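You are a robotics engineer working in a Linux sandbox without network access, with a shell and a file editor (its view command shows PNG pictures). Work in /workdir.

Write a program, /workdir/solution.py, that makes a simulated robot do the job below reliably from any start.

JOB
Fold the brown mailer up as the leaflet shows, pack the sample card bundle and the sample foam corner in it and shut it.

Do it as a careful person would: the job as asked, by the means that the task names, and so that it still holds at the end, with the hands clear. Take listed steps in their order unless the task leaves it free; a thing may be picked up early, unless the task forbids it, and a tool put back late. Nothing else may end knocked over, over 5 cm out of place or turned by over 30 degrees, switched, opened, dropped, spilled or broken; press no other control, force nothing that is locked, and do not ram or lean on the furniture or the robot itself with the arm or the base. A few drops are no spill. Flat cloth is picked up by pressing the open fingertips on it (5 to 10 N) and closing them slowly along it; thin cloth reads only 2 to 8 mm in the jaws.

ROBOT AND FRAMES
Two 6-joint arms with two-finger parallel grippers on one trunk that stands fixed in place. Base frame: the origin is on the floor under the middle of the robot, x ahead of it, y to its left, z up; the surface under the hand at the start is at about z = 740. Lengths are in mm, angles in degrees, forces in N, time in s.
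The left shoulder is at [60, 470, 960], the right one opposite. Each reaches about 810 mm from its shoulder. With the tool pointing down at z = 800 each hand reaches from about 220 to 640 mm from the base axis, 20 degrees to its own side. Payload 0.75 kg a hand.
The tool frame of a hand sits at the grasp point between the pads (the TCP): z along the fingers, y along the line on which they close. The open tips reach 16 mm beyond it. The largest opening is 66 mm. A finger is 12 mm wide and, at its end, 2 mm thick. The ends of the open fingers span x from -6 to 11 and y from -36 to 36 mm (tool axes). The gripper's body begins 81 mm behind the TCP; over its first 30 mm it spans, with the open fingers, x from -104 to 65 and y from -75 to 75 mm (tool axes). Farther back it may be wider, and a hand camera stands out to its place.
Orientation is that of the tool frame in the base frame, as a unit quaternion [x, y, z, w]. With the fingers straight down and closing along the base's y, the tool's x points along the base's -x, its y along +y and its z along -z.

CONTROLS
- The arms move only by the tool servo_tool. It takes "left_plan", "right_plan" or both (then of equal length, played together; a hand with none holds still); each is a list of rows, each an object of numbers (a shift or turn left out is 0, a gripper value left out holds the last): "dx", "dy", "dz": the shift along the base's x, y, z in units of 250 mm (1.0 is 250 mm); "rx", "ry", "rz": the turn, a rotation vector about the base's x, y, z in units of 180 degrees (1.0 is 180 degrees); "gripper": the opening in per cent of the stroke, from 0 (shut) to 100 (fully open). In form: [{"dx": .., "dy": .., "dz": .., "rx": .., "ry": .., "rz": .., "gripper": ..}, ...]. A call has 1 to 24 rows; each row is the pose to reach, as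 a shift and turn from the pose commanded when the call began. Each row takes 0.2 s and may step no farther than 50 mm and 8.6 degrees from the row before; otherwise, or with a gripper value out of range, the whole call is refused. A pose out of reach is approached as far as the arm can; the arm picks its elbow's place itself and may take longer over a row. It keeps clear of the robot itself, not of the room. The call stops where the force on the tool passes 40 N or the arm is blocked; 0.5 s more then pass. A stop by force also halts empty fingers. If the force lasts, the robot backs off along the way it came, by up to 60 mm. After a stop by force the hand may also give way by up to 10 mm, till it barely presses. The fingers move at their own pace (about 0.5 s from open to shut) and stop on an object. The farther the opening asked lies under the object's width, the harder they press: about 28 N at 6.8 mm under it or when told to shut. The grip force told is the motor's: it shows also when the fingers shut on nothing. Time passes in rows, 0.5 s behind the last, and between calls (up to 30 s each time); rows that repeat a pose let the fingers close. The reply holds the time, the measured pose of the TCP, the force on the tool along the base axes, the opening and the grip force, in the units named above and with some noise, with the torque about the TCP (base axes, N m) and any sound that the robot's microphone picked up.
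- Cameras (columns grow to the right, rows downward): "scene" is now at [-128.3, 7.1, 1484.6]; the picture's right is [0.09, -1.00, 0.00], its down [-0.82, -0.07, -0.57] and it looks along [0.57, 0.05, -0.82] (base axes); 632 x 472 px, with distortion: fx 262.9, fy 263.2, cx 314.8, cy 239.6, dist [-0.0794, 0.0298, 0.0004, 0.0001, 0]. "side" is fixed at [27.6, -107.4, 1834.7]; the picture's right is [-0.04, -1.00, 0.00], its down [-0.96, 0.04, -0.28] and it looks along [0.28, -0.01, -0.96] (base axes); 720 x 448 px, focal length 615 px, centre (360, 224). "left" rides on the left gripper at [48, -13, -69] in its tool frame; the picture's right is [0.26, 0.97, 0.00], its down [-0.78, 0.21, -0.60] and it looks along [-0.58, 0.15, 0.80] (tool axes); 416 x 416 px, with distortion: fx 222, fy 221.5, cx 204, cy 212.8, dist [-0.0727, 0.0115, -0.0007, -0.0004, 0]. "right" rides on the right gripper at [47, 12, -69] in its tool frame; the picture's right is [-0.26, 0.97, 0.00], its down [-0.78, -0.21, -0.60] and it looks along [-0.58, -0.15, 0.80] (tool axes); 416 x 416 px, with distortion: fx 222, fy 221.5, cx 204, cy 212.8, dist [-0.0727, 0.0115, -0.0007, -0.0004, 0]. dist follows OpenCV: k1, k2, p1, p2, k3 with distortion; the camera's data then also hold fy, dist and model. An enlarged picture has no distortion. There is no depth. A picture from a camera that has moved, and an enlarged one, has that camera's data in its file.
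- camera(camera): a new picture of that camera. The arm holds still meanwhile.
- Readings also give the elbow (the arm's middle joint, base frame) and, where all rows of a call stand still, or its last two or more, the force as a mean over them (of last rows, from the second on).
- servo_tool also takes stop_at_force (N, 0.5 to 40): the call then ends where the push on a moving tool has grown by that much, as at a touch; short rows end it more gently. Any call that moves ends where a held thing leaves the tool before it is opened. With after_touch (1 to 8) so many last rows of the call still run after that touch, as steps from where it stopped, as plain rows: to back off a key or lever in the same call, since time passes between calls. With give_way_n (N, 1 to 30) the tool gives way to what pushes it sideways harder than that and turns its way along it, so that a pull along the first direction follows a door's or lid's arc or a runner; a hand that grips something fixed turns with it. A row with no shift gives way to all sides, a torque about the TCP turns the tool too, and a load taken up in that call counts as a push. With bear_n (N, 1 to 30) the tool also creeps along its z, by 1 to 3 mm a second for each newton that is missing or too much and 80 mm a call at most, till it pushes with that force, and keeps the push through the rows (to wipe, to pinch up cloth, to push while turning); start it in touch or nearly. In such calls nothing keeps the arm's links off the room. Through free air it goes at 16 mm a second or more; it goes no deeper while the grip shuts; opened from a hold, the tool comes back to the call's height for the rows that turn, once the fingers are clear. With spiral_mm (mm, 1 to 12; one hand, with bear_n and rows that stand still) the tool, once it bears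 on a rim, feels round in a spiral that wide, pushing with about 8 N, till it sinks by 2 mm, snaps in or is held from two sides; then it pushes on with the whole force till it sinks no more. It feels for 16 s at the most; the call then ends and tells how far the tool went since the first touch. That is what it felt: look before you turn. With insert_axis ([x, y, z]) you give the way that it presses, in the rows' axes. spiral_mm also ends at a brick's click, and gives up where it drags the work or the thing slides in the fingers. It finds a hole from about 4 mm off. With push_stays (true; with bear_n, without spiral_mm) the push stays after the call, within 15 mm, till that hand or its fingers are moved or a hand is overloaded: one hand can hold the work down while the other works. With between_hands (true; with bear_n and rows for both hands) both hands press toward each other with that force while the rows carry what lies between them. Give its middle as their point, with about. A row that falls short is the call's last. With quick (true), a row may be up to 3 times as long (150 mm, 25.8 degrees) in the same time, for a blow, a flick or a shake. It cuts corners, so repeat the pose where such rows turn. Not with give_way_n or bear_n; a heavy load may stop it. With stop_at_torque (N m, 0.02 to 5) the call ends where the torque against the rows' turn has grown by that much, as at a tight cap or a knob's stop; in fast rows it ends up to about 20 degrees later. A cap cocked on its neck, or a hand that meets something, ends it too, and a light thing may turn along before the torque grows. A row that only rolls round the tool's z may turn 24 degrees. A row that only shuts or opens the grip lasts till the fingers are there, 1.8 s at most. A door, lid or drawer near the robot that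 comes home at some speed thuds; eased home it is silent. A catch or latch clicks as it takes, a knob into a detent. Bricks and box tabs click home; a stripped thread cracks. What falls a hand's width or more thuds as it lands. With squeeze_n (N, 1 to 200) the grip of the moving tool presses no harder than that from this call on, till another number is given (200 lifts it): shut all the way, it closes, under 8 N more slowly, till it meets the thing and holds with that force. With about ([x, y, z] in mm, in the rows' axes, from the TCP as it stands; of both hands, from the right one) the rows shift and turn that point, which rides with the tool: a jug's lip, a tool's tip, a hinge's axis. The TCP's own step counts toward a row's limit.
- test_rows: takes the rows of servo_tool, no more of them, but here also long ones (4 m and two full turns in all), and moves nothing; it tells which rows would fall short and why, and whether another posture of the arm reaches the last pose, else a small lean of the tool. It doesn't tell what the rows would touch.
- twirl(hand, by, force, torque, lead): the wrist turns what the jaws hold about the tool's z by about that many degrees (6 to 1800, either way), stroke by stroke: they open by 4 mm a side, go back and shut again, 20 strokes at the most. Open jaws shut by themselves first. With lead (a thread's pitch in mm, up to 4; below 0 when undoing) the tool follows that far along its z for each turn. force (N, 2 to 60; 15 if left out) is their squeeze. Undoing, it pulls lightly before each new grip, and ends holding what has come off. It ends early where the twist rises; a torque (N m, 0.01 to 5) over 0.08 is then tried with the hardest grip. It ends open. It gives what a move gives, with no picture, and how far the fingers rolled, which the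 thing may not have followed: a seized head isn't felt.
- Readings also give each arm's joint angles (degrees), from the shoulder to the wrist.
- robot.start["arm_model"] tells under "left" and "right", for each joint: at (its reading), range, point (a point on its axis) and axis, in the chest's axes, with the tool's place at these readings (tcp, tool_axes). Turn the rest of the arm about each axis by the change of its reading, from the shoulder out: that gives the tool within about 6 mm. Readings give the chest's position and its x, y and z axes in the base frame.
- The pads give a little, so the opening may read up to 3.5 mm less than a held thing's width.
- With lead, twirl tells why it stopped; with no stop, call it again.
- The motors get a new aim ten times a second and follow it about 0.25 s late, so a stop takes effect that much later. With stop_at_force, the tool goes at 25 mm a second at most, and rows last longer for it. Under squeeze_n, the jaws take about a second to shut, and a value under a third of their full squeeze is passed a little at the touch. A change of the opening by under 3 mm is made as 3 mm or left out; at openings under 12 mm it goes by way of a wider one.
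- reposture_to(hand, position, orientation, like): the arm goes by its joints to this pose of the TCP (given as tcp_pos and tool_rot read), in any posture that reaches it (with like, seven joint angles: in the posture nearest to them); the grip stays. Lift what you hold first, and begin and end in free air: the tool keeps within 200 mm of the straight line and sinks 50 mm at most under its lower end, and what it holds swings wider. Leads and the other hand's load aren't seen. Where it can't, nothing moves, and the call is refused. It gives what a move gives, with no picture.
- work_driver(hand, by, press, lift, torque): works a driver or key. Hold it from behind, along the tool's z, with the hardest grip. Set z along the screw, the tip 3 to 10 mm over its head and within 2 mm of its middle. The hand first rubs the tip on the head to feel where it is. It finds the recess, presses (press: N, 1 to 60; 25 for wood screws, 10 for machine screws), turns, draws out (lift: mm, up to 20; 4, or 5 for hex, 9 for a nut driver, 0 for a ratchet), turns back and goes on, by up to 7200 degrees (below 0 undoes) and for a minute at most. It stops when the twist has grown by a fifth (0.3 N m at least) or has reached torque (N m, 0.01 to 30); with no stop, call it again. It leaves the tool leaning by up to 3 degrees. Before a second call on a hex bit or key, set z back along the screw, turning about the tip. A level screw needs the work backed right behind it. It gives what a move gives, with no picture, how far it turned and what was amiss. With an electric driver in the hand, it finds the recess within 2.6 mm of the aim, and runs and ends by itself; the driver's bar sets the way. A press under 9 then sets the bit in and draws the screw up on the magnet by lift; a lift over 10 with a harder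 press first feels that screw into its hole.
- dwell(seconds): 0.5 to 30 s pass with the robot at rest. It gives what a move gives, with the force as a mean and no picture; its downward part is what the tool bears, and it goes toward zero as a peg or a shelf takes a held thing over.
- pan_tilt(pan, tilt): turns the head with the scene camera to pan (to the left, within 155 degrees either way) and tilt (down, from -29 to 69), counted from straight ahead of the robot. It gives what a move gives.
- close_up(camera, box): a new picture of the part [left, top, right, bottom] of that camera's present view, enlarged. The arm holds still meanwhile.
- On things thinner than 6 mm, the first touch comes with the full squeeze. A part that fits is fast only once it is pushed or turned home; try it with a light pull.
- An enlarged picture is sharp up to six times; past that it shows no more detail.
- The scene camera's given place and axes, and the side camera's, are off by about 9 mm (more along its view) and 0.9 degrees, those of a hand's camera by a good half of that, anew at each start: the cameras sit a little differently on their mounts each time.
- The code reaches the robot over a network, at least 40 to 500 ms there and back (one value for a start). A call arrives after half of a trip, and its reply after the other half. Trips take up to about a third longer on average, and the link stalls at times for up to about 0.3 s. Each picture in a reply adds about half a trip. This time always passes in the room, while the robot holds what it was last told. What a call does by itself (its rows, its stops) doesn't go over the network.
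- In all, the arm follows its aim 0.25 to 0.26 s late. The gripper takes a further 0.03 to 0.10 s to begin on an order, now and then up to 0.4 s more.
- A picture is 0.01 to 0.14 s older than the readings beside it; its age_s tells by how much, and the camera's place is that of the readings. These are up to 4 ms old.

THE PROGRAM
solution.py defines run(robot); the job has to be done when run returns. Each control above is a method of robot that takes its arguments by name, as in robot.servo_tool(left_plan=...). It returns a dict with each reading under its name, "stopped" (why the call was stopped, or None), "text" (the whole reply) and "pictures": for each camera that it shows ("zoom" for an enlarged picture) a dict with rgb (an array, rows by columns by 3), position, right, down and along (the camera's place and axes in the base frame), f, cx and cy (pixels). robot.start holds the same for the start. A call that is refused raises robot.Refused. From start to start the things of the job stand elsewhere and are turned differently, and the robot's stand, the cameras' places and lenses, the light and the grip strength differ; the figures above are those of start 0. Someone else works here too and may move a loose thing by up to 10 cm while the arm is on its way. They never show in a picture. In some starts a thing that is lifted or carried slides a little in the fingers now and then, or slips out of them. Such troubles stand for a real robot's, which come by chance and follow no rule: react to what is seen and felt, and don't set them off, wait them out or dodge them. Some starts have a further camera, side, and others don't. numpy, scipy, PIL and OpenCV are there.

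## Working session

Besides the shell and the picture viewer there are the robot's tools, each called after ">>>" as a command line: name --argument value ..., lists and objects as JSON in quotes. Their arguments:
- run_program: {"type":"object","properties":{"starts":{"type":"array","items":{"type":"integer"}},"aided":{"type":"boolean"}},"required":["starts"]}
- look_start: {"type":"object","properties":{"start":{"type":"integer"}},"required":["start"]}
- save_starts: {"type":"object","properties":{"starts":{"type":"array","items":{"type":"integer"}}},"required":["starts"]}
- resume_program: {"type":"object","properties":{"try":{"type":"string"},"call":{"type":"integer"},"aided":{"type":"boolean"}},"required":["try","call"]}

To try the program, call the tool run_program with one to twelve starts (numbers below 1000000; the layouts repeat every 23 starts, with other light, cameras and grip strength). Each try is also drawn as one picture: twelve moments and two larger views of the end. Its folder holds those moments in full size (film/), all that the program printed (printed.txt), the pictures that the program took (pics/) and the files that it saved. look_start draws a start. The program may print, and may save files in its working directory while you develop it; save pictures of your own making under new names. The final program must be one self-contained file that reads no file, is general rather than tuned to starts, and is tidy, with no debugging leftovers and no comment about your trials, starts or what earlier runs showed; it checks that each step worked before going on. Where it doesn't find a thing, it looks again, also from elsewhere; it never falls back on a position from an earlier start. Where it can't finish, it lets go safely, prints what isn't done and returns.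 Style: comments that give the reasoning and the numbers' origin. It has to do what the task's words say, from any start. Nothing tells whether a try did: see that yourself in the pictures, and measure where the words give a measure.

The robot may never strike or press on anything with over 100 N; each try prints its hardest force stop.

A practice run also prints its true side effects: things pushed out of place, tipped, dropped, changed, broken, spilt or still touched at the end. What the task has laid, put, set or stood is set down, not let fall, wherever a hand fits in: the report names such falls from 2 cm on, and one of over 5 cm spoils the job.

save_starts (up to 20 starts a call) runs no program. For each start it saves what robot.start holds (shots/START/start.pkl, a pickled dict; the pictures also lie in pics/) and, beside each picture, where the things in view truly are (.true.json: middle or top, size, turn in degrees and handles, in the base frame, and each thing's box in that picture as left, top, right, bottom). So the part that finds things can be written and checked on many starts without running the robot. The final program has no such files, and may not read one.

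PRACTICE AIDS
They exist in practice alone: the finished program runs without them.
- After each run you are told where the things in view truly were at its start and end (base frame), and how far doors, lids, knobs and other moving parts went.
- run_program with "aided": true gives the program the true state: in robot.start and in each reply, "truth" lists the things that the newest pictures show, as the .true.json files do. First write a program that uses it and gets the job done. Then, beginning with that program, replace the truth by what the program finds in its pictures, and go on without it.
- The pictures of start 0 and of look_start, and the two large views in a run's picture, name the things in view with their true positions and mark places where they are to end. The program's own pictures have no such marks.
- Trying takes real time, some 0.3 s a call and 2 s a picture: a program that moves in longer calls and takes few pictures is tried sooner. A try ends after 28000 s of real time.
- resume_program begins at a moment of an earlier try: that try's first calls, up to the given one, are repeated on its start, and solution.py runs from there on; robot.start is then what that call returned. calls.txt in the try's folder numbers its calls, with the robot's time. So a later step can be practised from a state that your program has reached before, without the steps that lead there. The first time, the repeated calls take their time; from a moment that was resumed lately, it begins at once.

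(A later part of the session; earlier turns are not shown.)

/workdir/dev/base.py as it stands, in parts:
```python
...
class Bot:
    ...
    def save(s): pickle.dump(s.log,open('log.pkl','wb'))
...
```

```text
truly, parts that move: brown mailer right wall top turns from 90 (shut) to 0 (open) degrees: 0 at the start, -0.9 to 95.1 on the way, 94 at the end; brown mailer right inner wall turns from 90 (shut) to 0 (open) degrees: 0 at the start, 0 to 130.5 on the way, 85.4 at the end; brown mailer right outer wall turns from 90 (shut) to 0 (open) degrees: -0 at the start, -0 to 90.5 on the way, 89.6 at the end; brown mailer right front ear turns from 90 (shut) to 0 (open) degrees: -0 at the start, -71.5 to 171.6 on the way, 89.5 at the end; brown mailer right back ear turns from 90 (shut) to 0 (open) degrees: 0 at the start, -4.1 to 157.1 on the way, 89.5 at the end; brown mailer front wall turns from 90 (shut) to 0 (open) degrees: 0 at the start, 0 to 160.4 on the way, 89.3 at the end; brown mailer back wall turns from 90 (shut) to 0 (open) degrees: -0 at the start, -0.6 to 122.5 on the way, 90.5 at the end; brown mailer right lid wing turns from 90 (shut) to 0 (open) degrees: 0 at the start, -3.2 to 172 on the way, 93.1 at the end
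The mailer is folded, packed and shut.

start 603: the program ran to its end; ended at 1380 s after 760 calls; force stops 0; side effects: none; picture: runs/127_start603/film.png
truly, at the start (base frame, mm): brown mailer middle [347.0, -48.0, 741.0], turned -77.0 degrees; sample card bundle middle [448.0, 329.0, 748.0], turned -13.0 degrees; brown mailer inside top [351.0, -47.0, 743.0], turned -77.0 degrees; sample foam corner middle [416.0, -348.0, 748.0], turned -65.0 degrees; brown mailer right front ear middle [288.0, -179.0, 741.0], turned to -0.0 degrees (shut 90.0, open 0.0); brown mailer right outer wall middle [375.0, -170.0, 741.0], turned to -0.0 degrees (shut 90.0, open 0.0); brown mailer right wall top middle [382.0, -204.0, 741.0], turned to 0.0 degrees (shut 90.0, open 0.0); brown mailer front wall middle [262.0, -67.0, 741.0], turned to 0.0 degrees (shut 90.0, open 0.0); brown mailer right inner wall middle [390.0, -237.0, 741.0], turned to 0.0 degrees (shut 90.0, open 0.0); brown mailer left wall top middle [312.0, 108.0, 741.0], turned to 0.0 degrees (shut 90.0, open 0.0); brown mailer left outer wall middle [320.0, 74.0, 741.0], turned to -0.0 degrees (shut 90.0, open 0.0); brown mailer left front ear middle [238.0, 45.0, 741.0], turned to -0.0 degrees (shut 90.0, open 0.0); brown mailer left inner wall middle [305.0, 142.0, 741.0], turned to 0.0 degrees (shut 90.0, open 0.0); brown mailer right back ear middle [457.0, -141.0, 741.0], turned to 0.0 degrees (shut 90.0, open 0.0); brown mailer left back ear middle [407.0, 83.0, 741.0], turned to 0.0 degrees (shut 90.0, open 0.0); brown mailer back wall middle [433.0, -28.0, 741.0], turned to -0.0 degrees (shut 90.0, open 0.0)
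truly, at the end (base frame, mm): brown mailer middle [331.0, 11.0, 741.0], turned -90.0 degrees; sample card bundle middle [335.0, 51.0, 751.0], turned -92.0 degrees; brown mailer inside top [335.0, 11.0, 743.0], turned -90.0 degrees; sample foam corner middle [328.0, -12.0, 751.0], turned -89.0 degrees; brown mailer left wall top middle [330.0, 101.0, 804.0], turned to 94.0 degrees (shut 90.0, open 0.0); brown mailer left outer wall middle [330.0, 104.0, 773.0], turned to 89.6 degrees (shut 90.0, open 0.0); brown mailer left front ear middle [298.0, 100.0, 772.0], turned to 89.5 degrees (shut 90.0, open 0.0); brown mailer left inner wall middle [330.0, 97.0, 773.0], turned to 85.4 degrees (shut 90.0, open 0.0); brown mailer left back ear middle [361.0, 101.0, 771.0], turned to 89.5 degrees (shut 90.0, open 0.0); brown mailer right wall top middle [331.0, -80.0, 804.0], turned to 93.9 degrees (shut 90.0, open 0.0); brown mailer left lid wing middle [331.0, 87.0, 780.0], turned to 103.3 degrees (shut 90.0, open 0.0); brown mailer right outer wall middle [331.0, -83.0, 773.0], turned to 89.6 degrees (shut 90.0, open 0.0); brown mailer right front ear middle [300.0, -80.0, 772.0], turned to 89.5 degrees (shut 90.0, open 0.0); brown mailer right inner wall middle [331.0, -76.0, 773.0], turned to 85.4 degrees (shut 90.0, open 0.0); brown mailer right back ear middle [362.0, -79.0, 771.0], turned to 89.5 degrees (shut 90.0, open 0.0); brown mailer right lid wing middle [332.0, -70.0, 779.0], turned to 93.4 degrees (shut 90.0, open 0.0)
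truly, parts that move: brown mailer right front ear turns from 90 (shut) to 0 (open) degrees: -0 at the start, -72.2 to 167.4 on the way, 89.5 at the end; brown mailer right outer wall turns from 90 (shut) to 0 (open) degrees: -0 at the start, -0 to 90.5 on the way, 89.6 at the end; brown mailer right wall top turns from 90 (shut) to 0 (open) degrees: 0 at the start, -0.4 to 95.1 on the way, 93.9 at the end; brown mailer front wall turns from 90 (shut) to 0 (open) degrees: 0 at the start, -0.3 to 160.2 on the way, 89.3 at the end; brown mailer right inner wall turns from 90 (shut) to 0 (open) degrees: 0 at the start, 0 to 131.3 on the way, 85.4 at the end; brown mailer left wall top turns from 90 (shut) to 0 (open) degrees: 0 at the start, -0.6 to 95 on the way, 94 at the end; brown mailer left outer wall turns from 90 (shut) to 0 (open) degrees: -0 at the start, -0 to 90.5 on the way, 89.6 at the end; brown mailer left front ear turns from 90 (shut) to 0 (open) degrees: -0 at the start, -72.2 to 167.2 on the way, 89.5 at the end
The mailer is folded, packed and shut.

start 604: the program ran to its end; ended at 1332 s after 721 calls; force stops 0; side effects: none; picture: runs/127_start604/film.png
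truly, at the start (base frame, mm): brown mailer middle [331.0, 21.0, 741.0], turned -57.0 degrees; sample card bundle middle [296.0, 357.0, 748.0], turned -144.0 degrees; brown mailer inside top [334.0, 24.0, 743.0], turned -57.0 degrees; sample foam corner middle [429.0, -278.0, 748.0], turned -140.0 degrees; brown mailer left back ear middle [340.0, 165.0, 741.0], turned to 0.0 degrees (shut 90.0, open 0.0); brown mailer left lid wing middle [420.0, 205.0, 741.0], turned to 0.0 degrees (shut 90.0, open 0.0); brown mailer left outer wall middle [262.0, 126.0, 741.0], turned to -0.0 degrees (shut 90.0, open 0.0); brown mailer left wall top middle [243.0, 155.0, 741.0], turned to 0.0 degrees (shut 90.0, open 0.0); brown mailer right front ear middle [321.0, -122.0, 741.0], turned to -0.0 degrees (shut 90.0, open 0.0); brown mailer back wall middle [405.0, 70.0, 741.0], turned to -0.0 degrees (shut 90.0, open 0.0); brown mailer front wall middle [257.0, -27.0, 741.0], turned to 0.0 degrees (shut 90.0, open 0.0); brown mailer left inner wall middle [225.0, 184.0, 741.0], turned to 0.0 degrees (shut 90.0, open 0.0); brown mailer lid middle [477.0, 117.0, 741.0], turned to -0.0 degrees (shut 90.0, open 0.0); brown mailer right outer wall middle [399.0, -83.0, 741.0], turned to -0.0 degrees (shut 90.0, open 0.0); brown mailer right wall top middle [418.0, -113.0, 741.0], turned to 0.0 degrees (shut 90.0, open 0.0); brown mailer tuck flap middle [546.0, 162.0, 741.0], turned to -0.0 degrees (shut 90.0, open 0.0)
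truly, at the end (base frame, mm): brown mailer middle [357.0, 8.0, 741.0], turned -90.0 degrees; sample card bundle middle [358.0, 45.0, 751.0], turned -91.0 degrees; brown mailer inside top [361.0, 8.0, 743.0], turned -90.0 degrees; sample foam corner middle [350.0, -19.0, 751.0], turned -90.0 degrees; brown mailer left wall top middle [357.0, 98.0, 804.0], turned to 93.9 degrees (shut 90.0, open 0.0); brown mailer right wall top middle [357.0, -82.0, 804.0], turned to 94.1 degrees (shut 90.0, open 0.0); brown mailer left outer wall middle [357.0, 101.0, 773.0], turned to 89.6 degrees (shut 90.0, open 0.0); brown mailer left front ear middle [325.0, 98.0, 772.0], turned to 89.5 degrees (shut 90.0, open 0.0); brown mailer left inner wall middle [357.0, 94.0, 773.0], turned to 85.4 degrees (shut 90.0, open 0.0); brown mailer right outer wall middle [357.0, -86.0, 773.0], turned to 89.6 degrees (shut 90.0, open 0.0); brown mailer right front ear middle [325.0, -82.0, 772.0], turned to 89.5 degrees (shut 90.0, open 0.0); brown mailer left back ear middle [388.0, 98.0, 771.0], turned to 89.5 degrees (shut 90.0, open 0.0); brown mailer left lid wing middle [358.0, 84.0, 780.0], turned to 103.3 degrees (shut 90.0, open 0.0); brown mailer right inner wall middle [357.0, -79.0, 773.0], turned to 85.2 degrees (shut 90.0, open 0.0); brown mailer right lid wing middle [358.0, -73.0, 779.0], turned to 93.4 degrees (shut 90.0, open 0.0); brown mailer right back ear middle [388.0, -82.0, 771.0], turned to 89.5 degrees (shut 90.0, open 0.0)
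truly, parts that move: brown mailer left back ear turns from 90 (shut) to 0 (open) degrees: 0 at the start, -1.9 to 156 on the way, 89.5 at the end; brown mailer left lid wing turns from 90 (shut) to 0 (open) degrees: 0 at the start, -14 to 172 on the way, 103.3 at the end; brown mailer left outer wall turns from 90 (shut) to 0 (open) degrees: -0 at the start, -0 to 90.5 on the way, 89.6 at the end; brown mailer left wall top turns from 90 (shut) to 0 (open) degrees: 0 at the start, -0.4 to 95 on the way, 93.9 at the end; brown mailer right front ear turns from 90 (shut) to 0 (open) degrees: -0 at the start, -50.6 to 168.8 on the way, 89.5 at the end; brown mailer back wall turns from 90 (shut) to 0 (open) degrees: -0 at the start, -0 to 125.3 on the way, 90.3 at the end; brown mailer front wall turns from 90 (shut) to 0 (open) degrees: 0 at the start, 0 to 154.3 on the way, 89.3 at the end; brown mailer left inner wall turns from 90 (shut) to 0 (open) degrees: 0 at the start, 0 to 134.4 on the way, 85.4 at the end
The mailer is folded, packed and shut.

start 605: the program ran to its end; ended at 1322 s after 723 calls; force stops 1, the hardest at 40 N; side effects: none; picture: runs/127_start605/film.png
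truly, at the start (base frame, mm): brown mailer middle [323.0, 23.0, 741.0], turned -92.0 degrees; sample card bundle middle [466.0, 232.0, 748.0], turned 36.0 degrees; brown mailer inside top [327.0, 23.0, 743.0], turned -92.0 degrees; sample foam corner middle [463.0, -242.0, 748.0], turned -61.0 degrees; brown mailer right wall top middle [316.0, -137.0, 741.0], turned to 0.0 degrees (shut 90.0, open 0.0); brown mailer right outer wall middle [318.0, -102.0, 741.0], turned to -0.0 degrees (shut 90.0, open 0.0); brown mailer right inner wall middle [315.0, -171.0, 741.0], turned to 0.0 degrees (shut 90.0, open 0.0); brown mailer right back ear middle [405.0, -95.0, 741.0], turned to 0.0 degrees (shut 90.0, open 0.0); brown mailer left wall top middle [329.0, 183.0, 741.0], turned to 0.0 degrees (shut 90.0, open 0.0); brown mailer left back ear middle [413.0, 135.0, 741.0], turned to 0.0 degrees (shut 90.0, open 0.0); brown mailer left outer wall middle [327.0, 148.0, 741.0], turned to -0.0 degrees (shut 90.0, open 0.0); brown mailer left inner wall middle [330.0, 217.0, 741.0], turned to 0.0 degrees (shut 90.0, open 0.0); brown mailer right front ear middle [232.0, -88.0, 741.0], turned to -0.0 degrees (shut 90.0, open 0.0); brown mailer left lid wing middle [501.0, 122.0, 741.0], turned to 0.0 degrees (shut 90.0, open 0.0); brown mailer left front ear middle [240.0, 141.0, 741.0], turned to -0.0 degrees (shut 90.0, open 0.0); brown mailer right lid wing middle [493.0, -89.0, 741.0], turned to 0.0 degrees (shut 90.0, open 0.0)
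truly, at the end (base frame, mm): brown mailer middle [351.0, 8.0, 741.0], turned -90.0 degrees; sample card bundle middle [352.0, 44.0, 751.0], turned -91.0 degrees; brown mailer inside top [355.0, 8.0, 743.0], turned -90.0 degrees; sample foam corner middle [344.0, -19.0, 751.0], turned -89.0 degrees; brown mailer left wall top middle [352.0, 98.0, 804.0], turned to 93.6 degrees (shut 90.0, open 0.0); brown mailer right wall top middle [351.0, -83.0, 804.0], turned to 94.0 degrees (shut 90.0, open 0.0); brown mailer left front ear middle [320.0, 98.0, 772.0], turned to 89.5 degrees (shut 90.0, open 0.0); brown mailer left outer wall middle [352.0, 101.0, 773.0], turned to 89.6 degrees (shut 90.0, open 0.0); brown mailer left inner wall middle [352.0, 94.0, 773.0], turned to 85.7 degrees (shut 90.0, open 0.0); brown mailer right outer wall middle [350.0, -86.0, 773.0], turned to 89.6 degrees (shut 90.0, open 0.0); brown mailer left back ear middle [383.0, 97.0, 771.0], turned to 89.5 degrees (shut 90.0, open 0.0); brown mailer right front ear middle [319.0, -82.0, 772.0], turned to 89.5 degrees (shut 90.0, open 0.0); brown mailer left lid wing middle [353.0, 84.0, 780.0], turned to 103.2 degrees (shut 90.0, open 0.0); brown mailer right inner wall middle [351.0, -79.0, 773.0], turned to 85.4 degrees (shut 90.0, open 0.0); brown mailer right lid wing middle [352.0, -73.0, 779.0], turned to 93.5 degrees (shut 90.0, open 0.0); brown mailer right back ear middle [381.0, -83.0, 771.0], turned to 89.5 degrees (shut 90.0, open 0.0)
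truly, parts that move: brown mailer right wall top turns from 90 (shut) to 0 (open) degrees: 0 at the start, -0.8 to 95 on the way, 94 at the end; brown mailer right outer wall turns from 90 (shut) to 0 (open) degrees: -0 at the start, -0 to 90.5 on the way, 89.6 at the end; brown mailer right inner wall turns from 90 (shut) to 0 (open) degrees: 0 at the start, 0 to 127.6 on the way, 85.4 at the end; brown mailer right back ear turns from 90 (shut) to 0 (open) degrees: 0 at the start, -4.2 to 157.7 on the way, 89.5 at the end; brown mailer left wall top turns from 90 (shut) to 0 (open) degrees: 0 at the start, -0.3 to 95.1 on the way, 93.6 at the end; brown mailer left back ear turns from 90 (shut) to 0 (open) degrees: 0 at the start, -2.5 to 156.5 on the way, 89.5 at the end; brown mailer left outer wall turns from 90 (shut) to 0 (open) degrees: -0 at the start, -0 to 90.5 on the way, 89.6 at the end; brown mailer left inner wall turns from 90 (shut) to 0 (open) degrees: 0 at the start, 0 to 134.5 on the way, 85.7 at the end
The mailer is folded, packed and shut.

start 606: the program ran to its end; ended at 1306 s after 716 calls; force stops 0; side effects: none; picture: runs/127_start606/film.png
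truly, at the start (base frame, mm): brown mailer middle [319.0, -35.0, 741.0], turned -72.0 degrees; sample card bundle middle [301.0, 401.0, 748.0], turned -92.0 degrees; brown mailer inside top [323.0, -34.0, 743.0], turned -72.0 degrees; sample foam corner middle [373.0, -326.0, 748.0], turned -100.0 degrees; brown mailer right wall top middle [368.0, -188.0, 741.0], turned to 0.0 degrees (shut 90.0, open 0.0); brown mailer right inner wall middle [378.0, -220.0, 741.0], turned to 0.0 degrees (shut 90.0, open 0.0); brown mailer right outer wall middle [357.0, -154.0, 741.0], turned to -0.0 degrees (shut 90.0, open 0.0); brown mailer right front ear middle [272.0, -171.0, 741.0], turned to -0.0 degrees (shut 90.0, open 0.0); brown mailer right back ear middle [437.0, -118.0, 741.0], turned to 0.0 degrees (shut 90.0, open 0.0); brown mailer left outer wall middle [281.0, 84.0, 741.0], turned to -0.0 degrees (shut 90.0, open 0.0); brown mailer left wall top middle [270.0, 117.0, 741.0], turned to 0.0 degrees (shut 90.0, open 0.0); brown mailer left inner wall middle [260.0, 150.0, 741.0], turned to 0.0 degrees (shut 90.0, open 0.0); brown mailer left front ear middle [202.0, 48.0, 741.0], turned to -0.0 degrees (shut 90.0, open 0.0); brown mailer left back ear middle [367.0, 101.0, 741.0], turned to 0.0 degrees (shut 90.0, open 0.0); brown mailer front wall middle [236.0, -62.0, 741.0], turned to 0.0 degrees (shut 90.0, open 0.0); brown mailer right lid wing middle [518.0, -82.0, 741.0], turned to 0.0 degrees (shut 90.0, open 0.0)
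truly, at the end (base frame, mm): brown mailer middle [352.0, 8.0, 741.0], turned -91.0 degrees; sample card bundle middle [353.0, 46.0, 751.0], turned 86.0 degrees; brown mailer inside top [356.0, 8.0, 743.0], turned -91.0 degrees; sample foam corner middle [340.0, -15.0, 751.0], turned -92.0 degrees; brown mailer left wall top middle [353.0, 98.0, 804.0], turned to 93.9 degrees (shut 90.0, open 0.0); brown mailer right wall top middle [350.0, -82.0, 804.0], turned to 94.0 degrees (shut 90.0, open 0.0); brown mailer left front ear middle [322.0, 99.0, 772.0], turned to 89.5 degrees (shut 90.0, open 0.0); brown mailer left outer wall middle [353.0, 102.0, 773.0], turned to 89.6 degrees (shut 90.0, open 0.0); brown mailer left inner wall middle [353.0, 94.0, 773.0], turned to 85.4 degrees (shut 90.0, open 0.0); brown mailer right outer wall middle [350.0, -86.0, 773.0], turned to 89.6 degrees (shut 90.0, open 0.0); brown mailer right front ear middle [318.0, -82.0, 772.0], turned to 89.5 degrees (shut 90.0, open 0.0); brown mailer left back ear middle [384.0, 98.0, 771.0], turned to 89.5 degrees (shut 90.0, open 0.0); brown mailer left lid wing middle [354.0, 85.0, 780.0], turned to 103.3 degrees (shut 90.0, open 0.0); brown mailer right inner wall middle [350.0, -78.0, 773.0], turned to 85.3 degrees (shut 90.0, open 0.0); brown mailer right lid wing middle [351.0, -73.0, 779.0], turned to 93.0 degrees (shut 90.0, open 0.0); brown mailer right back ear middle [381.0, -83.0, 771.0], turned to 89.5 degrees (shut 90.0, open 0.0)
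truly, parts that move: brown mailer right wall top turns from 90 (shut) to 0 (open) degrees: 0 at the start, -0.5 to 95.1 on the way, 94 at the end; brown mailer right inner wall turns from 90 (shut) to 0 (open) degrees: 0 at the start, 0 to 129.8 on the way, 85.3 at the end; brown mailer right outer wall turns from 90 (shut) to 0 (open) degrees: -0 at the start, -0.5 to 90.5 on the way, 89.6 at the end; brown mailer right front ear turns from 90 (shut) to 0 (open) degrees: -0 at the start, -49 to 167.3 on the way, 89.5 at the end; brown mailer right back ear turns from 90 (shut) to 0 (open) degrees: 0 at the start, -4.7 to 157.7 on the way, 89.5 at the end; brown mailer left outer wall turns from 90 (shut) to 0 (open) degrees: -0 at the start, -0.5 to 90.5 on the way, 89.6 at the end; brown mailer left wall top turns from 90 (shut) to 0 (open) degrees: 0 at the start, -0.4 to 95 on the way, 93.9 at the end; brown mailer left inner wall turns from 90 (shut) to 0 (open) degrees: 0 at the start, 0 to 133.2 on the way, 85.4 at the end
The mailer is folded, packed and shut.

start 607: the program ran to its end; ended at 1420 s after 759 calls; force stops 1, the hardest at 40 N; side effects: none; picture: runs/127_start607/film.png
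truly, at the start (base frame, mm): brown mailer middle [311.0, -40.0, 741.0], turned -162.0 degrees; sample card bundle middle [613.0, 189.0, 748.0], turned 93.0 degrees; brown mailer inside top [312.0, -43.0, 743.0], turned -162.0 degrees; sample foam corner middle [239.0, -383.0, 748.0], turned 166.0 degrees; mailer leaflet middle [296.0, -602.0, 873.0], turned -135.0 degrees; brown mailer tuck flap middle [389.0, -285.0, 741.0], turned to -0.0 degrees (shut 90.0, open 0.0); brown mailer lid middle [364.0, -206.0, 741.0], turned to -0.0 degrees (shut 90.0, open 0.0); brown mailer right lid wing middle [264.0, -238.0, 741.0], turned to 0.0 degrees (shut 90.0, open 0.0); brown mailer left lid wing middle [464.0, -174.0, 741.0], turned to 0.0 degrees (shut 90.0, open 0.0)
truly, at the end (base frame, mm): brown mailer middle [346.0, -45.0, 741.0], turned -91.0 degrees; sample card bundle middle [348.0, -7.0, 751.0], turned 86.0 degrees; brown mailer inside top [350.0, -45.0, 743.0], turned -91.0 degrees; sample foam corner middle [338.0, -68.0, 751.0], turned -92.0 degrees; mailer leaflet middle [296.0, -602.0, 873.0], turned -135.0 degrees; brown mailer right wall top middle [344.0, -135.0, 804.0], turned to 93.7 degrees (shut 90.0, open 0.0); brown mailer right outer wall middle [344.0, -138.0, 773.0], turned to 89.6 degrees (shut 90.0, open 0.0); brown mailer right front ear middle [313.0, -134.0, 772.0], turned to 89.5 degrees (shut 90.0, open 0.0); brown mailer right inner wall middle [344.0, -131.0, 773.0], turned to 85.6 degrees (shut 90.0, open 0.0); brown mailer right lid wing middle [346.0, -125.0, 779.0], turned to 93.7 degrees (shut 90.0, open 0.0); brown mailer right back ear middle [375.0, -136.0, 771.0], turned to 89.5 degrees (shut 90.0, open 0.0); brown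 mailer left wall top middle [348.0, 45.0, 804.0], turned to 94.0 degrees (shut 90.0, open 0.0); brown mailer lid middle [347.0, -45.0, 802.0], turned to 91.3 degrees (shut 90.0, open 0.0); brown mailer left outer wall middle [348.0, 49.0, 773.0], turned to 89.6 degrees (shut 90.0, open 0.0); brown mailer left front ear middle [316.0, 46.0, 772.0], turned to 89.5 degrees (shut 90.0, open 0.0); brown mailer front wall middle [289.0, -44.0, 773.0], turned to 89.3 degrees (shut 90.0, open 0.0)
truly, parts that move: brown mailer tuck flap turns from 90 (shut) to 0 (open) degrees: -0 at the start, -0 to 126.3 on the way, 88.3 at the end; brown mailer lid turns from 90 (shut) to 0 (open) degrees: -0 at the start, -20.8 to 91.3 on the way, 91.3 at the end; brown mailer right lid wing turns from 90 (shut) to 0 (open) degrees: 0 at the start, -4.8 to 172 on the way, 93.7 at the end; brown mailer left lid wing turns from 90 (shut) to 0 (open) degrees: 0 at the start, -13.7 to 172 on the way, 103.2 at the end; brown mailer left front ear turns from 90 (shut) to 0 (open) degrees: -0 at the start, -48.1 to 168.2 on the way, 89.5 at the end; brown mailer front wall turns from 90 (shut) to 0 (open) degrees: 0 at the start, 0 to 153.6 on the way, 89.3 at the end; brown mailer right back ear turns from 90 (shut) to 0 (open) degrees: 0 at the start, -2.3 to 156.9 on the way, 89.5 at the end; brown mailer back wall turns from 90 (shut) to 0 (open) degrees: -0 at the start, -0.4 to 129.7 on the way, 91.1 at the end
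The mailer is folded, packed and shut.

start 608: the program ran to its end; ended at 1488 s after 731 calls; force stops 0; side effects: none; picture: runs/127_start608/film.png
truly, at the start (base frame, mm): brown mailer middle [312.0, -55.0, 741.0], turned -58.0 degrees; sample card bundle middle [401.0, 231.0, 748.0], turned -147.0 degrees; brown mailer inside top [316.0, -53.0, 743.0], turned -58.0 degrees; sample foam corner middle [317.0, -408.0, 748.0], turned -80.0 degrees; brown mailer left back ear middle [326.0, 88.0, 741.0], turned to 0.0 degrees (shut 90.0, open 0.0); brown mailer left lid wing middle [406.0, 126.0, 741.0], turned to 0.0 degrees (shut 90.0, open 0.0); brown mailer left outer wall middle [247.0, 51.0, 741.0], turned to -0.0 degrees (shut 90.0, open 0.0); brown mailer back wall middle [388.0, -9.0, 741.0], turned to -0.0 degrees (shut 90.0, open 0.0); brown mailer left wall top middle [229.0, 81.0, 741.0], turned to 0.0 degrees (shut 90.0, open 0.0); brown mailer lid middle [461.0, 36.0, 741.0], turned to -0.0 degrees (shut 90.0, open 0.0); brown mailer left inner wall middle [211.0, 110.0, 741.0], turned to 0.0 degrees (shut 90.0, open 0.0); brown mailer right wall top middle [396.0, -191.0, 741.0], turned to 0.0 degrees (shut 90.0, open 0.0); brown mailer right outer wall middle [378.0, -162.0, 741.0], turned to -0.0 degrees (shut 90.0, open 0.0); brown mailer right inner wall middle [414.0, -220.0, 741.0], turned to 0.0 degrees (shut 90.0, open 0.0); brown mailer right front ear middle [299.0, -199.0, 741.0], turned to -0.0 degrees (shut 90.0, open 0.0); brown mailer left front ear middle [178.0, -3.0, 741.0], turned to -0.0 degrees (shut 90.0, open 0.0)
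truly, at the end (base frame, mm): brown mailer middle [345.0, 2.0, 741.0], turned -91.0 degrees; sample card bundle middle [349.0, 41.0, 751.0], turned -92.0 degrees; brown mailer inside top [349.0, 2.0, 743.0], turned -91.0 degrees; sample foam corner middle [352.0, -23.0, 751.0], turned 172.0 degrees; mailer leaflet middle [605.0, -372.0, 873.0], turned -91.0 degrees; brown mailer left wall top middle [346.0, 93.0, 804.0], turned to 94.0 degrees (shut 90.0, open 0.0); brown mailer right wall top middle [344.0, -88.0, 804.0], turned to 94.1 degrees (shut 90.0, open 0.0); brown mailer left outer wall middle [346.0, 96.0, 773.0], turned to 89.6 degrees (shut 90.0, open 0.0); brown mailer left front ear middle [315.0, 93.0, 772.0], turned to 89.5 degrees (shut 90.0, open 0.0); brown mailer right outer wall middle [344.0, -91.0, 773.0], turned to 89.6 degrees (shut 90.0, open 0.0); brown mailer right front ear middle [313.0, -87.0, 772.0], turned to 89.5 degrees (shut 90.0, open 0.0); brown mailer left inner wall middle [346.0, 89.0, 773.0], turned to 85.4 degrees (shut 90.0, open 0.0); brown mailer right inner wall middle [345.0, -84.0, 773.0], turned to 85.2 degrees (shut 90.0, open 0.0); brown mailer left back ear middle [377.0, 92.0, 771.0], turned to 89.5 degrees (shut 90.0, open 0.0); brown mailer right back ear middle [375.0, -88.0, 771.0], turned to 89.5 degrees (shut 90.0, open 0.0); brown mailer right lid wing middle [346.0, -78.0, 779.0], turned to 94.3 degrees (shut 90.0, open 0.0)
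truly, parts that move: brown mailer left back ear turns from 90 (shut) to 0 (open) degrees: 0 at the start, -2.2 to 156.2 on the way, 89.5 at the end; brown mailer left lid wing turns from 90 (shut) to 0 (open) degrees: 0 at the start, -14.3 to 172 on the way, 103.3 at the end; brown mailer left outer wall turns from 90 (shut) to 0 (open) degrees: -0 at the start, -0.1 to 90.5 on the way, 89.6 at the end; brown mailer back wall turns from 90 (shut) to 0 (open) degrees: -0 at the start, -0 to 125.1 on the way, 90 at the end; brown mailer left wall top turns from 90 (shut) to 0 (open) degrees: 0 at the start, -0.5 to 95 on the way, 94 at the end; brown mailer lid turns from 90 (shut) to 0 (open) degrees: -0 at the start, -13.3 to 91.5 on the way, 91.4 at the end; brown mailer left inner wall turns from 90 (shut) to 0 (open) degrees: 0 at the start, 0 to 134.4 on the way, 85.4 at the end; brown mailer right wall top turns from 90 (shut) to 0 (open) degrees: 0 at the start, -4 to 95 on the way, 94.1 at the end
The mailer is folded, packed and shut.

start 609: the program ran to its end; ended at 1387 s after 712 calls; force stops 0; side effects: none; picture: runs/127_start609/film.png
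truly, at the start (base frame, mm): brown mailer middle [231.0, -14.0, 741.0], turned -101.0 degrees; sample card bundle middle [314.0, 298.0, 748.0], turned 176.0 degrees; brown mailer inside top [235.0, -14.0, 743.0], turned -101.0 degrees; sample foam corner middle [380.0, -276.0, 748.0], turned 168.0 degrees; brown mailer left back ear middle [338.0, 82.0, 741.0], turned to 0.0 degrees (shut 90.0, open 0.0); brown mailer left inner wall middle [269.0, 177.0, 741.0], turned to 0.0 degrees (shut 90.0, open 0.0); brown mailer left wall top middle [262.0, 143.0, 741.0], turned to 0.0 degrees (shut 90.0, open 0.0); brown mailer left lid wing middle [423.0, 56.0, 741.0], turned to 0.0 degrees (shut 90.0, open 0.0); brown mailer left outer wall middle [255.0, 109.0, 741.0], turned to -0.0 degrees (shut 90.0, open 0.0); brown mailer right back ear middle [294.0, -143.0, 741.0], turned to 0.0 degrees (shut 90.0, open 0.0); brown mailer back wall middle [318.0, -31.0, 741.0], turned to -0.0 degrees (shut 90.0, open 0.0); brown mailer right lid wing middle [382.0, -151.0, 741.0], turned to 0.0 degrees (shut 90.0, open 0.0); brown mailer left front ear middle [168.0, 116.0, 741.0], turned to -0.0 degrees (shut 90.0, open 0.0); brown mailer lid middle [402.0, -47.0, 741.0], turned to -0.0 degrees (shut 90.0, open 0.0); brown mailer right outer wall middle [207.0, -136.0, 741.0], turned to -0.0 degrees (shut 90.0, open 0.0); brown mailer right wall top middle [200.0, -170.0, 741.0], turned to 0.0 degrees (shut 90.0, open 0.0)
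truly, at the end (base frame, mm): brown mailer middle [352.0, 11.0, 741.0], turned -90.0 degrees; sample card bundle middle [353.0, 46.0, 751.0], turned 87.0 degrees; brown mailer inside top [356.0, 11.0, 743.0], turned -90.0 degrees; sample foam corner middle [345.0, -14.0, 751.0], turned -94.0 degrees; mailer leaflet middle [595.0, -373.0, 873.0], turned -96.0 degrees; brown mailer left wall top middle [353.0, 101.0, 804.0], turned to 93.9 degrees (shut 90.0, open 0.0); brown mailer left outer wall middle [353.0, 104.0, 773.0], turned to 89.6 degrees (shut 90.0, open 0.0); brown mailer left front ear middle [321.0, 101.0, 772.0], turned to 89.5 degrees (shut 90.0, open 0.0); brown mailer right wall top middle [351.0, -80.0, 804.0], turned to 93.9 degrees (shut 90.0, open 0.0); brown mailer left inner wall middle [353.0, 97.0, 773.0], turned to 85.4 degrees (shut 90.0, open 0.0); brown mailer left back ear middle [384.0, 100.0, 771.0], turned to 89.5 degrees (shut 90.0, open 0.0); brown mailer left lid wing middle [354.0, 87.0, 780.0], turned to 103.2 degrees (shut 90.0, open 0.0); brown mailer right outer wall middle [351.0, -83.0, 773.0], turned to 89.6 degrees (shut 90.0, open 0.0); brown mailer right inner wall middle [352.0, -76.0, 773.0], turned to 85.4 degrees (shut 90.0, open 0.0); brown mailer right lid wing middle [353.0, -70.0, 779.0], turned to 94.0 degrees (shut 90.0, open 0.0); brown mailer right back ear middle [382.0, -80.0, 771.0], turned to 89.5 degrees (shut 90.0, open 0.0)
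truly, parts that move: brown mailer left back ear turns from 90 (shut) to 0 (open) degrees: 0 at the start, -1.7 to 155.6 on the way, 89.5 at the end; brown mailer left inner wall turns from 90 (shut) to 0 (open) degrees: 0 at the start, 0 to 132.8 on the way, 85.4 at the end; brown mailer left wall top turns from 90 (shut) to 0 (open) degrees: 0 at the start, -0.9 to 95 on the way, 93.9 at the end; brown mailer left lid wing turns from 90 (shut) to 0 (open) degrees: 0 at the start, -14.7 to 172 on the way, 103.2 at the end; brown mailer left outer wall turns from 90 (shut) to 0 (open) degrees: -0 at the start, -0 to 90.5 on the way, 89.6 at the end; brown mailer right back ear turns from 90 (shut) to 0 (open) degrees: 0 at the start, -3.3 to 155.6 on the way, 89.5 at the end; brown mailer back wall turns from 90 (shut) to 0 (open) degrees: -0 at the start, -0.1 to 121.5 on the way, 91 at the end; brown mailer right lid wing turns from 90 (shut) to 0 (open) degrees: 0 at the start, -3.8 to 172 on the way, 94 at the end
The mailer is folded, packed and shut.

start 610: the program ran to its end; ended at 1444 s after 763 calls; force stops 0; side effects: none; picture: runs/127_start610/film.png
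truly, at the start (base frame, mm): brown mailer middle [387.0, 130.0, 741.0], turned -88.0 degrees; sample card bundle middle [391.0, 453.0, 748.0], turned 55.0 degrees; brown mailer inside top [391.0, 130.0, 743.0], turned -88.0 degrees; sample foam corner middle [531.0, -172.0, 748.0], turned 33.0 degrees; brown mailer left inner wall middle [382.0, 324.0, 741.0], turned to 0.0 degrees (shut 90.0, open 0.0); brown mailer left wall top middle [383.0, 290.0, 741.0], turned to 0.0 degrees (shut 90.0, open 0.0); brown mailer left outer wall middle [384.0, 255.0, 741.0], turned to -0.0 degrees (shut 90.0, open 0.0); brown mailer left back ear middle [471.0, 248.0, 741.0], turned to 0.0 degrees (shut 90.0, open 0.0); brown mailer left front ear middle [297.0, 243.0, 741.0], turned to -0.0 degrees (shut 90.0, open 0.0); brown mailer left lid wing middle [559.0, 240.0, 741.0], turned to 0.0 degrees (shut 90.0, open 0.0); brown mailer back wall middle [475.0, 133.0, 741.0], turned to -0.0 degrees (shut 90.0, open 0.0); brown mailer right front ear middle [304.0, 13.0, 741.0], turned to -0.0 degrees (shut 90.0, open 0.0); brown mailer front wall middle [299.0, 128.0, 741.0], turned to 0.0 degrees (shut 90.0, open 0.0); brown mailer right wall top middle [391.0, -30.0, 741.0], turned to 0.0 degrees (shut 90.0, open 0.0); brown mailer right inner wall middle [392.0, -64.0, 741.0], turned to 0.0 degrees (shut 90.0, open 0.0); brown mailer right outer wall middle [391.0, 5.0, 741.0], turned to -0.0 degrees (shut 90.0, open 0.0)
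truly, at the end (base frame, mm): brown mailer middle [336.0, 13.0, 741.0], turned -89.0 degrees; sample card bundle middle [337.0, 53.0, 751.0], turned -90.0 degrees; brown mailer inside top [340.0, 13.0, 743.0], turned -89.0 degrees; sample foam corner middle [328.0, -10.0, 751.0], turned -88.0 degrees; brown mailer left wall top middle [334.0, 103.0, 804.0], turned to 93.8 degrees (shut 90.0, open 0.0); brown mailer left outer wall middle [334.0, 107.0, 773.0], turned to 89.6 degrees (shut 90.0, open 0.0); brown mailer left front ear middle [302.0, 102.0, 772.0], turned to 89.5 degrees (shut 90.0, open 0.0); brown mailer left inner wall middle [334.0, 99.0, 773.0], turned to 85.5 degrees (shut 90.0, open 0.0); brown mailer left back ear middle [365.0, 104.0, 771.0], turned to 89.5 degrees (shut 90.0, open 0.0); brown mailer right wall top middle [339.0, -77.0, 804.0], turned to 93.4 degrees (shut 90.0, open 0.0); brown mailer left lid wing middle [335.0, 90.0, 780.0], turned to 103.3 degrees (shut 90.0, open 0.0); brown mailer right outer wall middle [339.0, -80.0, 773.0], turned to 89.6 degrees (shut 90.0, open 0.0); brown mailer right front ear middle [307.0, -78.0, 772.0], turned to 89.5 degrees (shut 90.0, open 0.0); brown mailer right inner wall middle [338.0, -73.0, 773.0], turned to 86.0 degrees (shut 90.0, open 0.0); brown mailer right lid wing middle [339.0, -67.0, 779.0], turned to 93.7 degrees (shut 90.0, open 0.0); brown mailer right back ear middle [369.0, -76.0, 771.0], turned to 89.5 degrees (shut 90.0, open 0.0)
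truly, parts that move: brown mailer left inner wall turns from 90 (shut) to 0 (open) degrees: 0 at the start, 0 to 131 on the way, 85.5 at the end; brown mailer left wall top turns from 90 (shut) to 0 (open) degrees: 0 at the start, -0.8 to 95 on the way, 93.8 at the end; brown mailer left outer wall turns from 90 (shut) to 0 (open) degrees: -0 at the start, -0.1 to 90.5 on the way, 89.6 at the end; brown mailer left back ear turns from 90 (shut) to 0 (open) degrees: 0 at the start, -2.2 to 155.5 on the way, 89.5 at the end; brown mailer left front ear turns from 90 (shut) to 0 (open) degrees: -0 at the start, -71.5 to 166.5 on the way, 89.5 at the end; brown mailer left lid wing turns from 90 (shut) to 0 (open) degrees: 0 at the start, -13.8 to 172 on the way, 103.3 at the end; brown mailer back wall turns from 90 (shut) to 0 (open) degrees: -0 at the start, -0.2 to 123.3 on the way, 89.9 at the end; brown mailer right front ear turns from 90 (shut) to 0 (open) degrees: -0 at the start, -71.5 to 172 on the way, 89.5 at the end
The mailer is folded, packed and shut.

start 611: the program ran to its end; ended at 1600 s after 710 calls; force stops 1, the hardest at 40 N; side effects: none; picture: runs/127_start611/film.png
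truly, at the start (base frame, mm): brown mailer middle [253.0, -77.0, 741.0], turned -82.0 degrees; sample card bundle middle [281.0, 252.0, 748.0], turned 71.0 degrees; brown mailer inside top [257.0, -77.0, 743.0], turned -82.0 degrees; sample foam corner middle [360.0, -388.0, 748.0], turned -158.0 degrees; brown mailer right back ear middle [355.0, -179.0, 741.0], turned to 0.0 degrees (shut 90.0, open 0.0); brown mailer right wall top middle [275.0, -235.0, 741.0], turned to 0.0 degrees (shut 90.0, open 0.0); brown mailer right outer wall middle [270.0, -201.0, 741.0], turned to -0.0 degrees (shut 90.0, open 0.0); brown mailer right inner wall middle [279.0, -269.0, 741.0], turned to 0.0 degrees (shut 90.0, open 0.0); brown mailer right lid wing middle [441.0, -158.0, 741.0], turned to 0.0 degrees (shut 90.0, open 0.0); brown mailer back wall middle [341.0, -65.0, 741.0], turned to -0.0 degrees (shut 90.0, open 0.0); brown mailer right front ear middle [183.0, -203.0, 741.0], turned to -0.0 degrees (shut 90.0, open 0.0); brown mailer left back ear middle [324.0, 49.0, 741.0], turned to 0.0 degrees (shut 90.0, open 0.0); brown mailer lid middle [426.0, -54.0, 741.0], turned to -0.0 degrees (shut 90.0, open 0.0); brown mailer left lid wing middle [412.0, 51.0, 741.0], turned to 0.0 degrees (shut 90.0, open 0.0); brown mailer left outer wall middle [236.0, 47.0, 741.0], turned to -0.0 degrees (shut 90.0, open 0.0); brown mailer left wall top middle [232.0, 81.0, 741.0], turned to 0.0 degrees (shut 90.0, open 0.0)
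truly, at the end (base frame, mm): brown mailer middle [351.0, 5.0, 741.0], turned -90.0 degrees; sample card bundle middle [353.0, 42.0, 751.0], turned -92.0 degrees; brown mailer inside top [355.0, 5.0, 743.0], turned -90.0 degrees; sample foam corner middle [341.0, -19.0, 751.0], turned -91.0 degrees; mailer leaflet middle [592.0, -402.0, 873.0], turned -89.0 degrees; brown mailer left wall top middle [351.0, 95.0, 804.0], turned to 93.9 degrees (shut 90.0, open 0.0); brown mailer right wall top middle [350.0, -85.0, 804.0], turned to 93.8 degrees (shut 90.0, open 0.0); brown mailer left outer wall middle [351.0, 99.0, 773.0], turned to 89.6 degrees (shut 90.0, open 0.0); brown mailer left inner wall middle [351.0, 91.0, 773.0], turned to 85.5 degrees (shut 90.0, open 0.0); brown mailer right outer wall middle [350.0, -88.0, 773.0], turned to 89.6 degrees (shut 90.0, open 0.0); brown mailer left back ear middle [382.0, 95.0, 771.0], turned to 89.5 degrees (shut 90.0, open 0.0); brown mailer right front ear middle [318.0, -85.0, 772.0], turned to 89.5 degrees (shut 90.0, open 0.0); brown mailer left lid wing middle [352.0, 82.0, 780.0], turned to 103.2 degrees (shut 90.0, open 0.0); brown mailer right inner wall middle [350.0, -81.0, 773.0], turned to 85.5 degrees (shut 90.0, open 0.0); brown mailer right back ear middle [381.0, -85.0, 771.0], turned to 89.5 degrees (shut 90.0, open 0.0); brown mailer right lid wing middle [351.0, -75.0, 779.0], turned to 95.6 degrees (shut 90.0, open 0.0)
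truly, parts that move: brown mailer right back ear turns from 90 (shut) to 0 (open) degrees: 0 at the start, -2.8 to 158.2 on the way, 89.5 at the end; brown mailer right wall top turns from 90 (shut) to 0 (open) degrees: 0 at the start, -0.4 to 95 on the way, 93.8 at the end; brown mailer right outer wall turns from 90 (shut) to 0 (open) degrees: -0 at the start, -0 to 90.6 on the way, 89.6 at the end; brown mailer right inner wall turns from 90 (shut) to 0 (open) degrees: 0 at the start, 0 to 129.6 on the way, 85.5 at the end; brown mailer right lid wing turns from 90 (shut) to 0 (open) degrees: 0 at the start, -2.8 to 172 on the way, 95.6 at the end; brown mailer back wall turns from 90 (shut) to 0 (open) degrees: -0 at the start, -0 to 128.2 on the way, 89.4 at the end; brown mailer right front ear turns from 90 (shut) to 0 (open) degrees: -0 at the start, -58.7 to 167.5 on the way, 89.5 at the end; brown mailer left back ear turns from 90 (shut) to 0 (open) degrees: 0 at the start, -1.8 to 156.9 on the way, 89.5 at the end
The mailer is folded, packed and shut.
```

```bash
cd /workdir; cat > /tmp/ends.py <<'EOF'
import sys,glob,json
from PIL import Image,ImageDraw
import numpy as np
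run=sys.argv[1]; ds=sorted(glob.glob('/workdir/runs/%s_start*'%run)); W,H=316,236
m=Image.new('RGB',(4*W,H*((len(ds)+3)//4)))
for i,d in enumerate(ds):
    p=sorted(glob.glob(d+'/pics/*_zoom.png'))[-1]
    im=Image.open(p).convert('RGB').resize((W,H),Image.LANCZOS); ImageDraw.Draw(im).text((4,4),d.split('start')[-1],fill='yellow')
    m.paste(im,(i%4*W,i//4*H))
m.save('/workdir/v/ends_%s.png'%run)
EOF
python3 /tmp/ends.py 127
```

```text
(no output)
```

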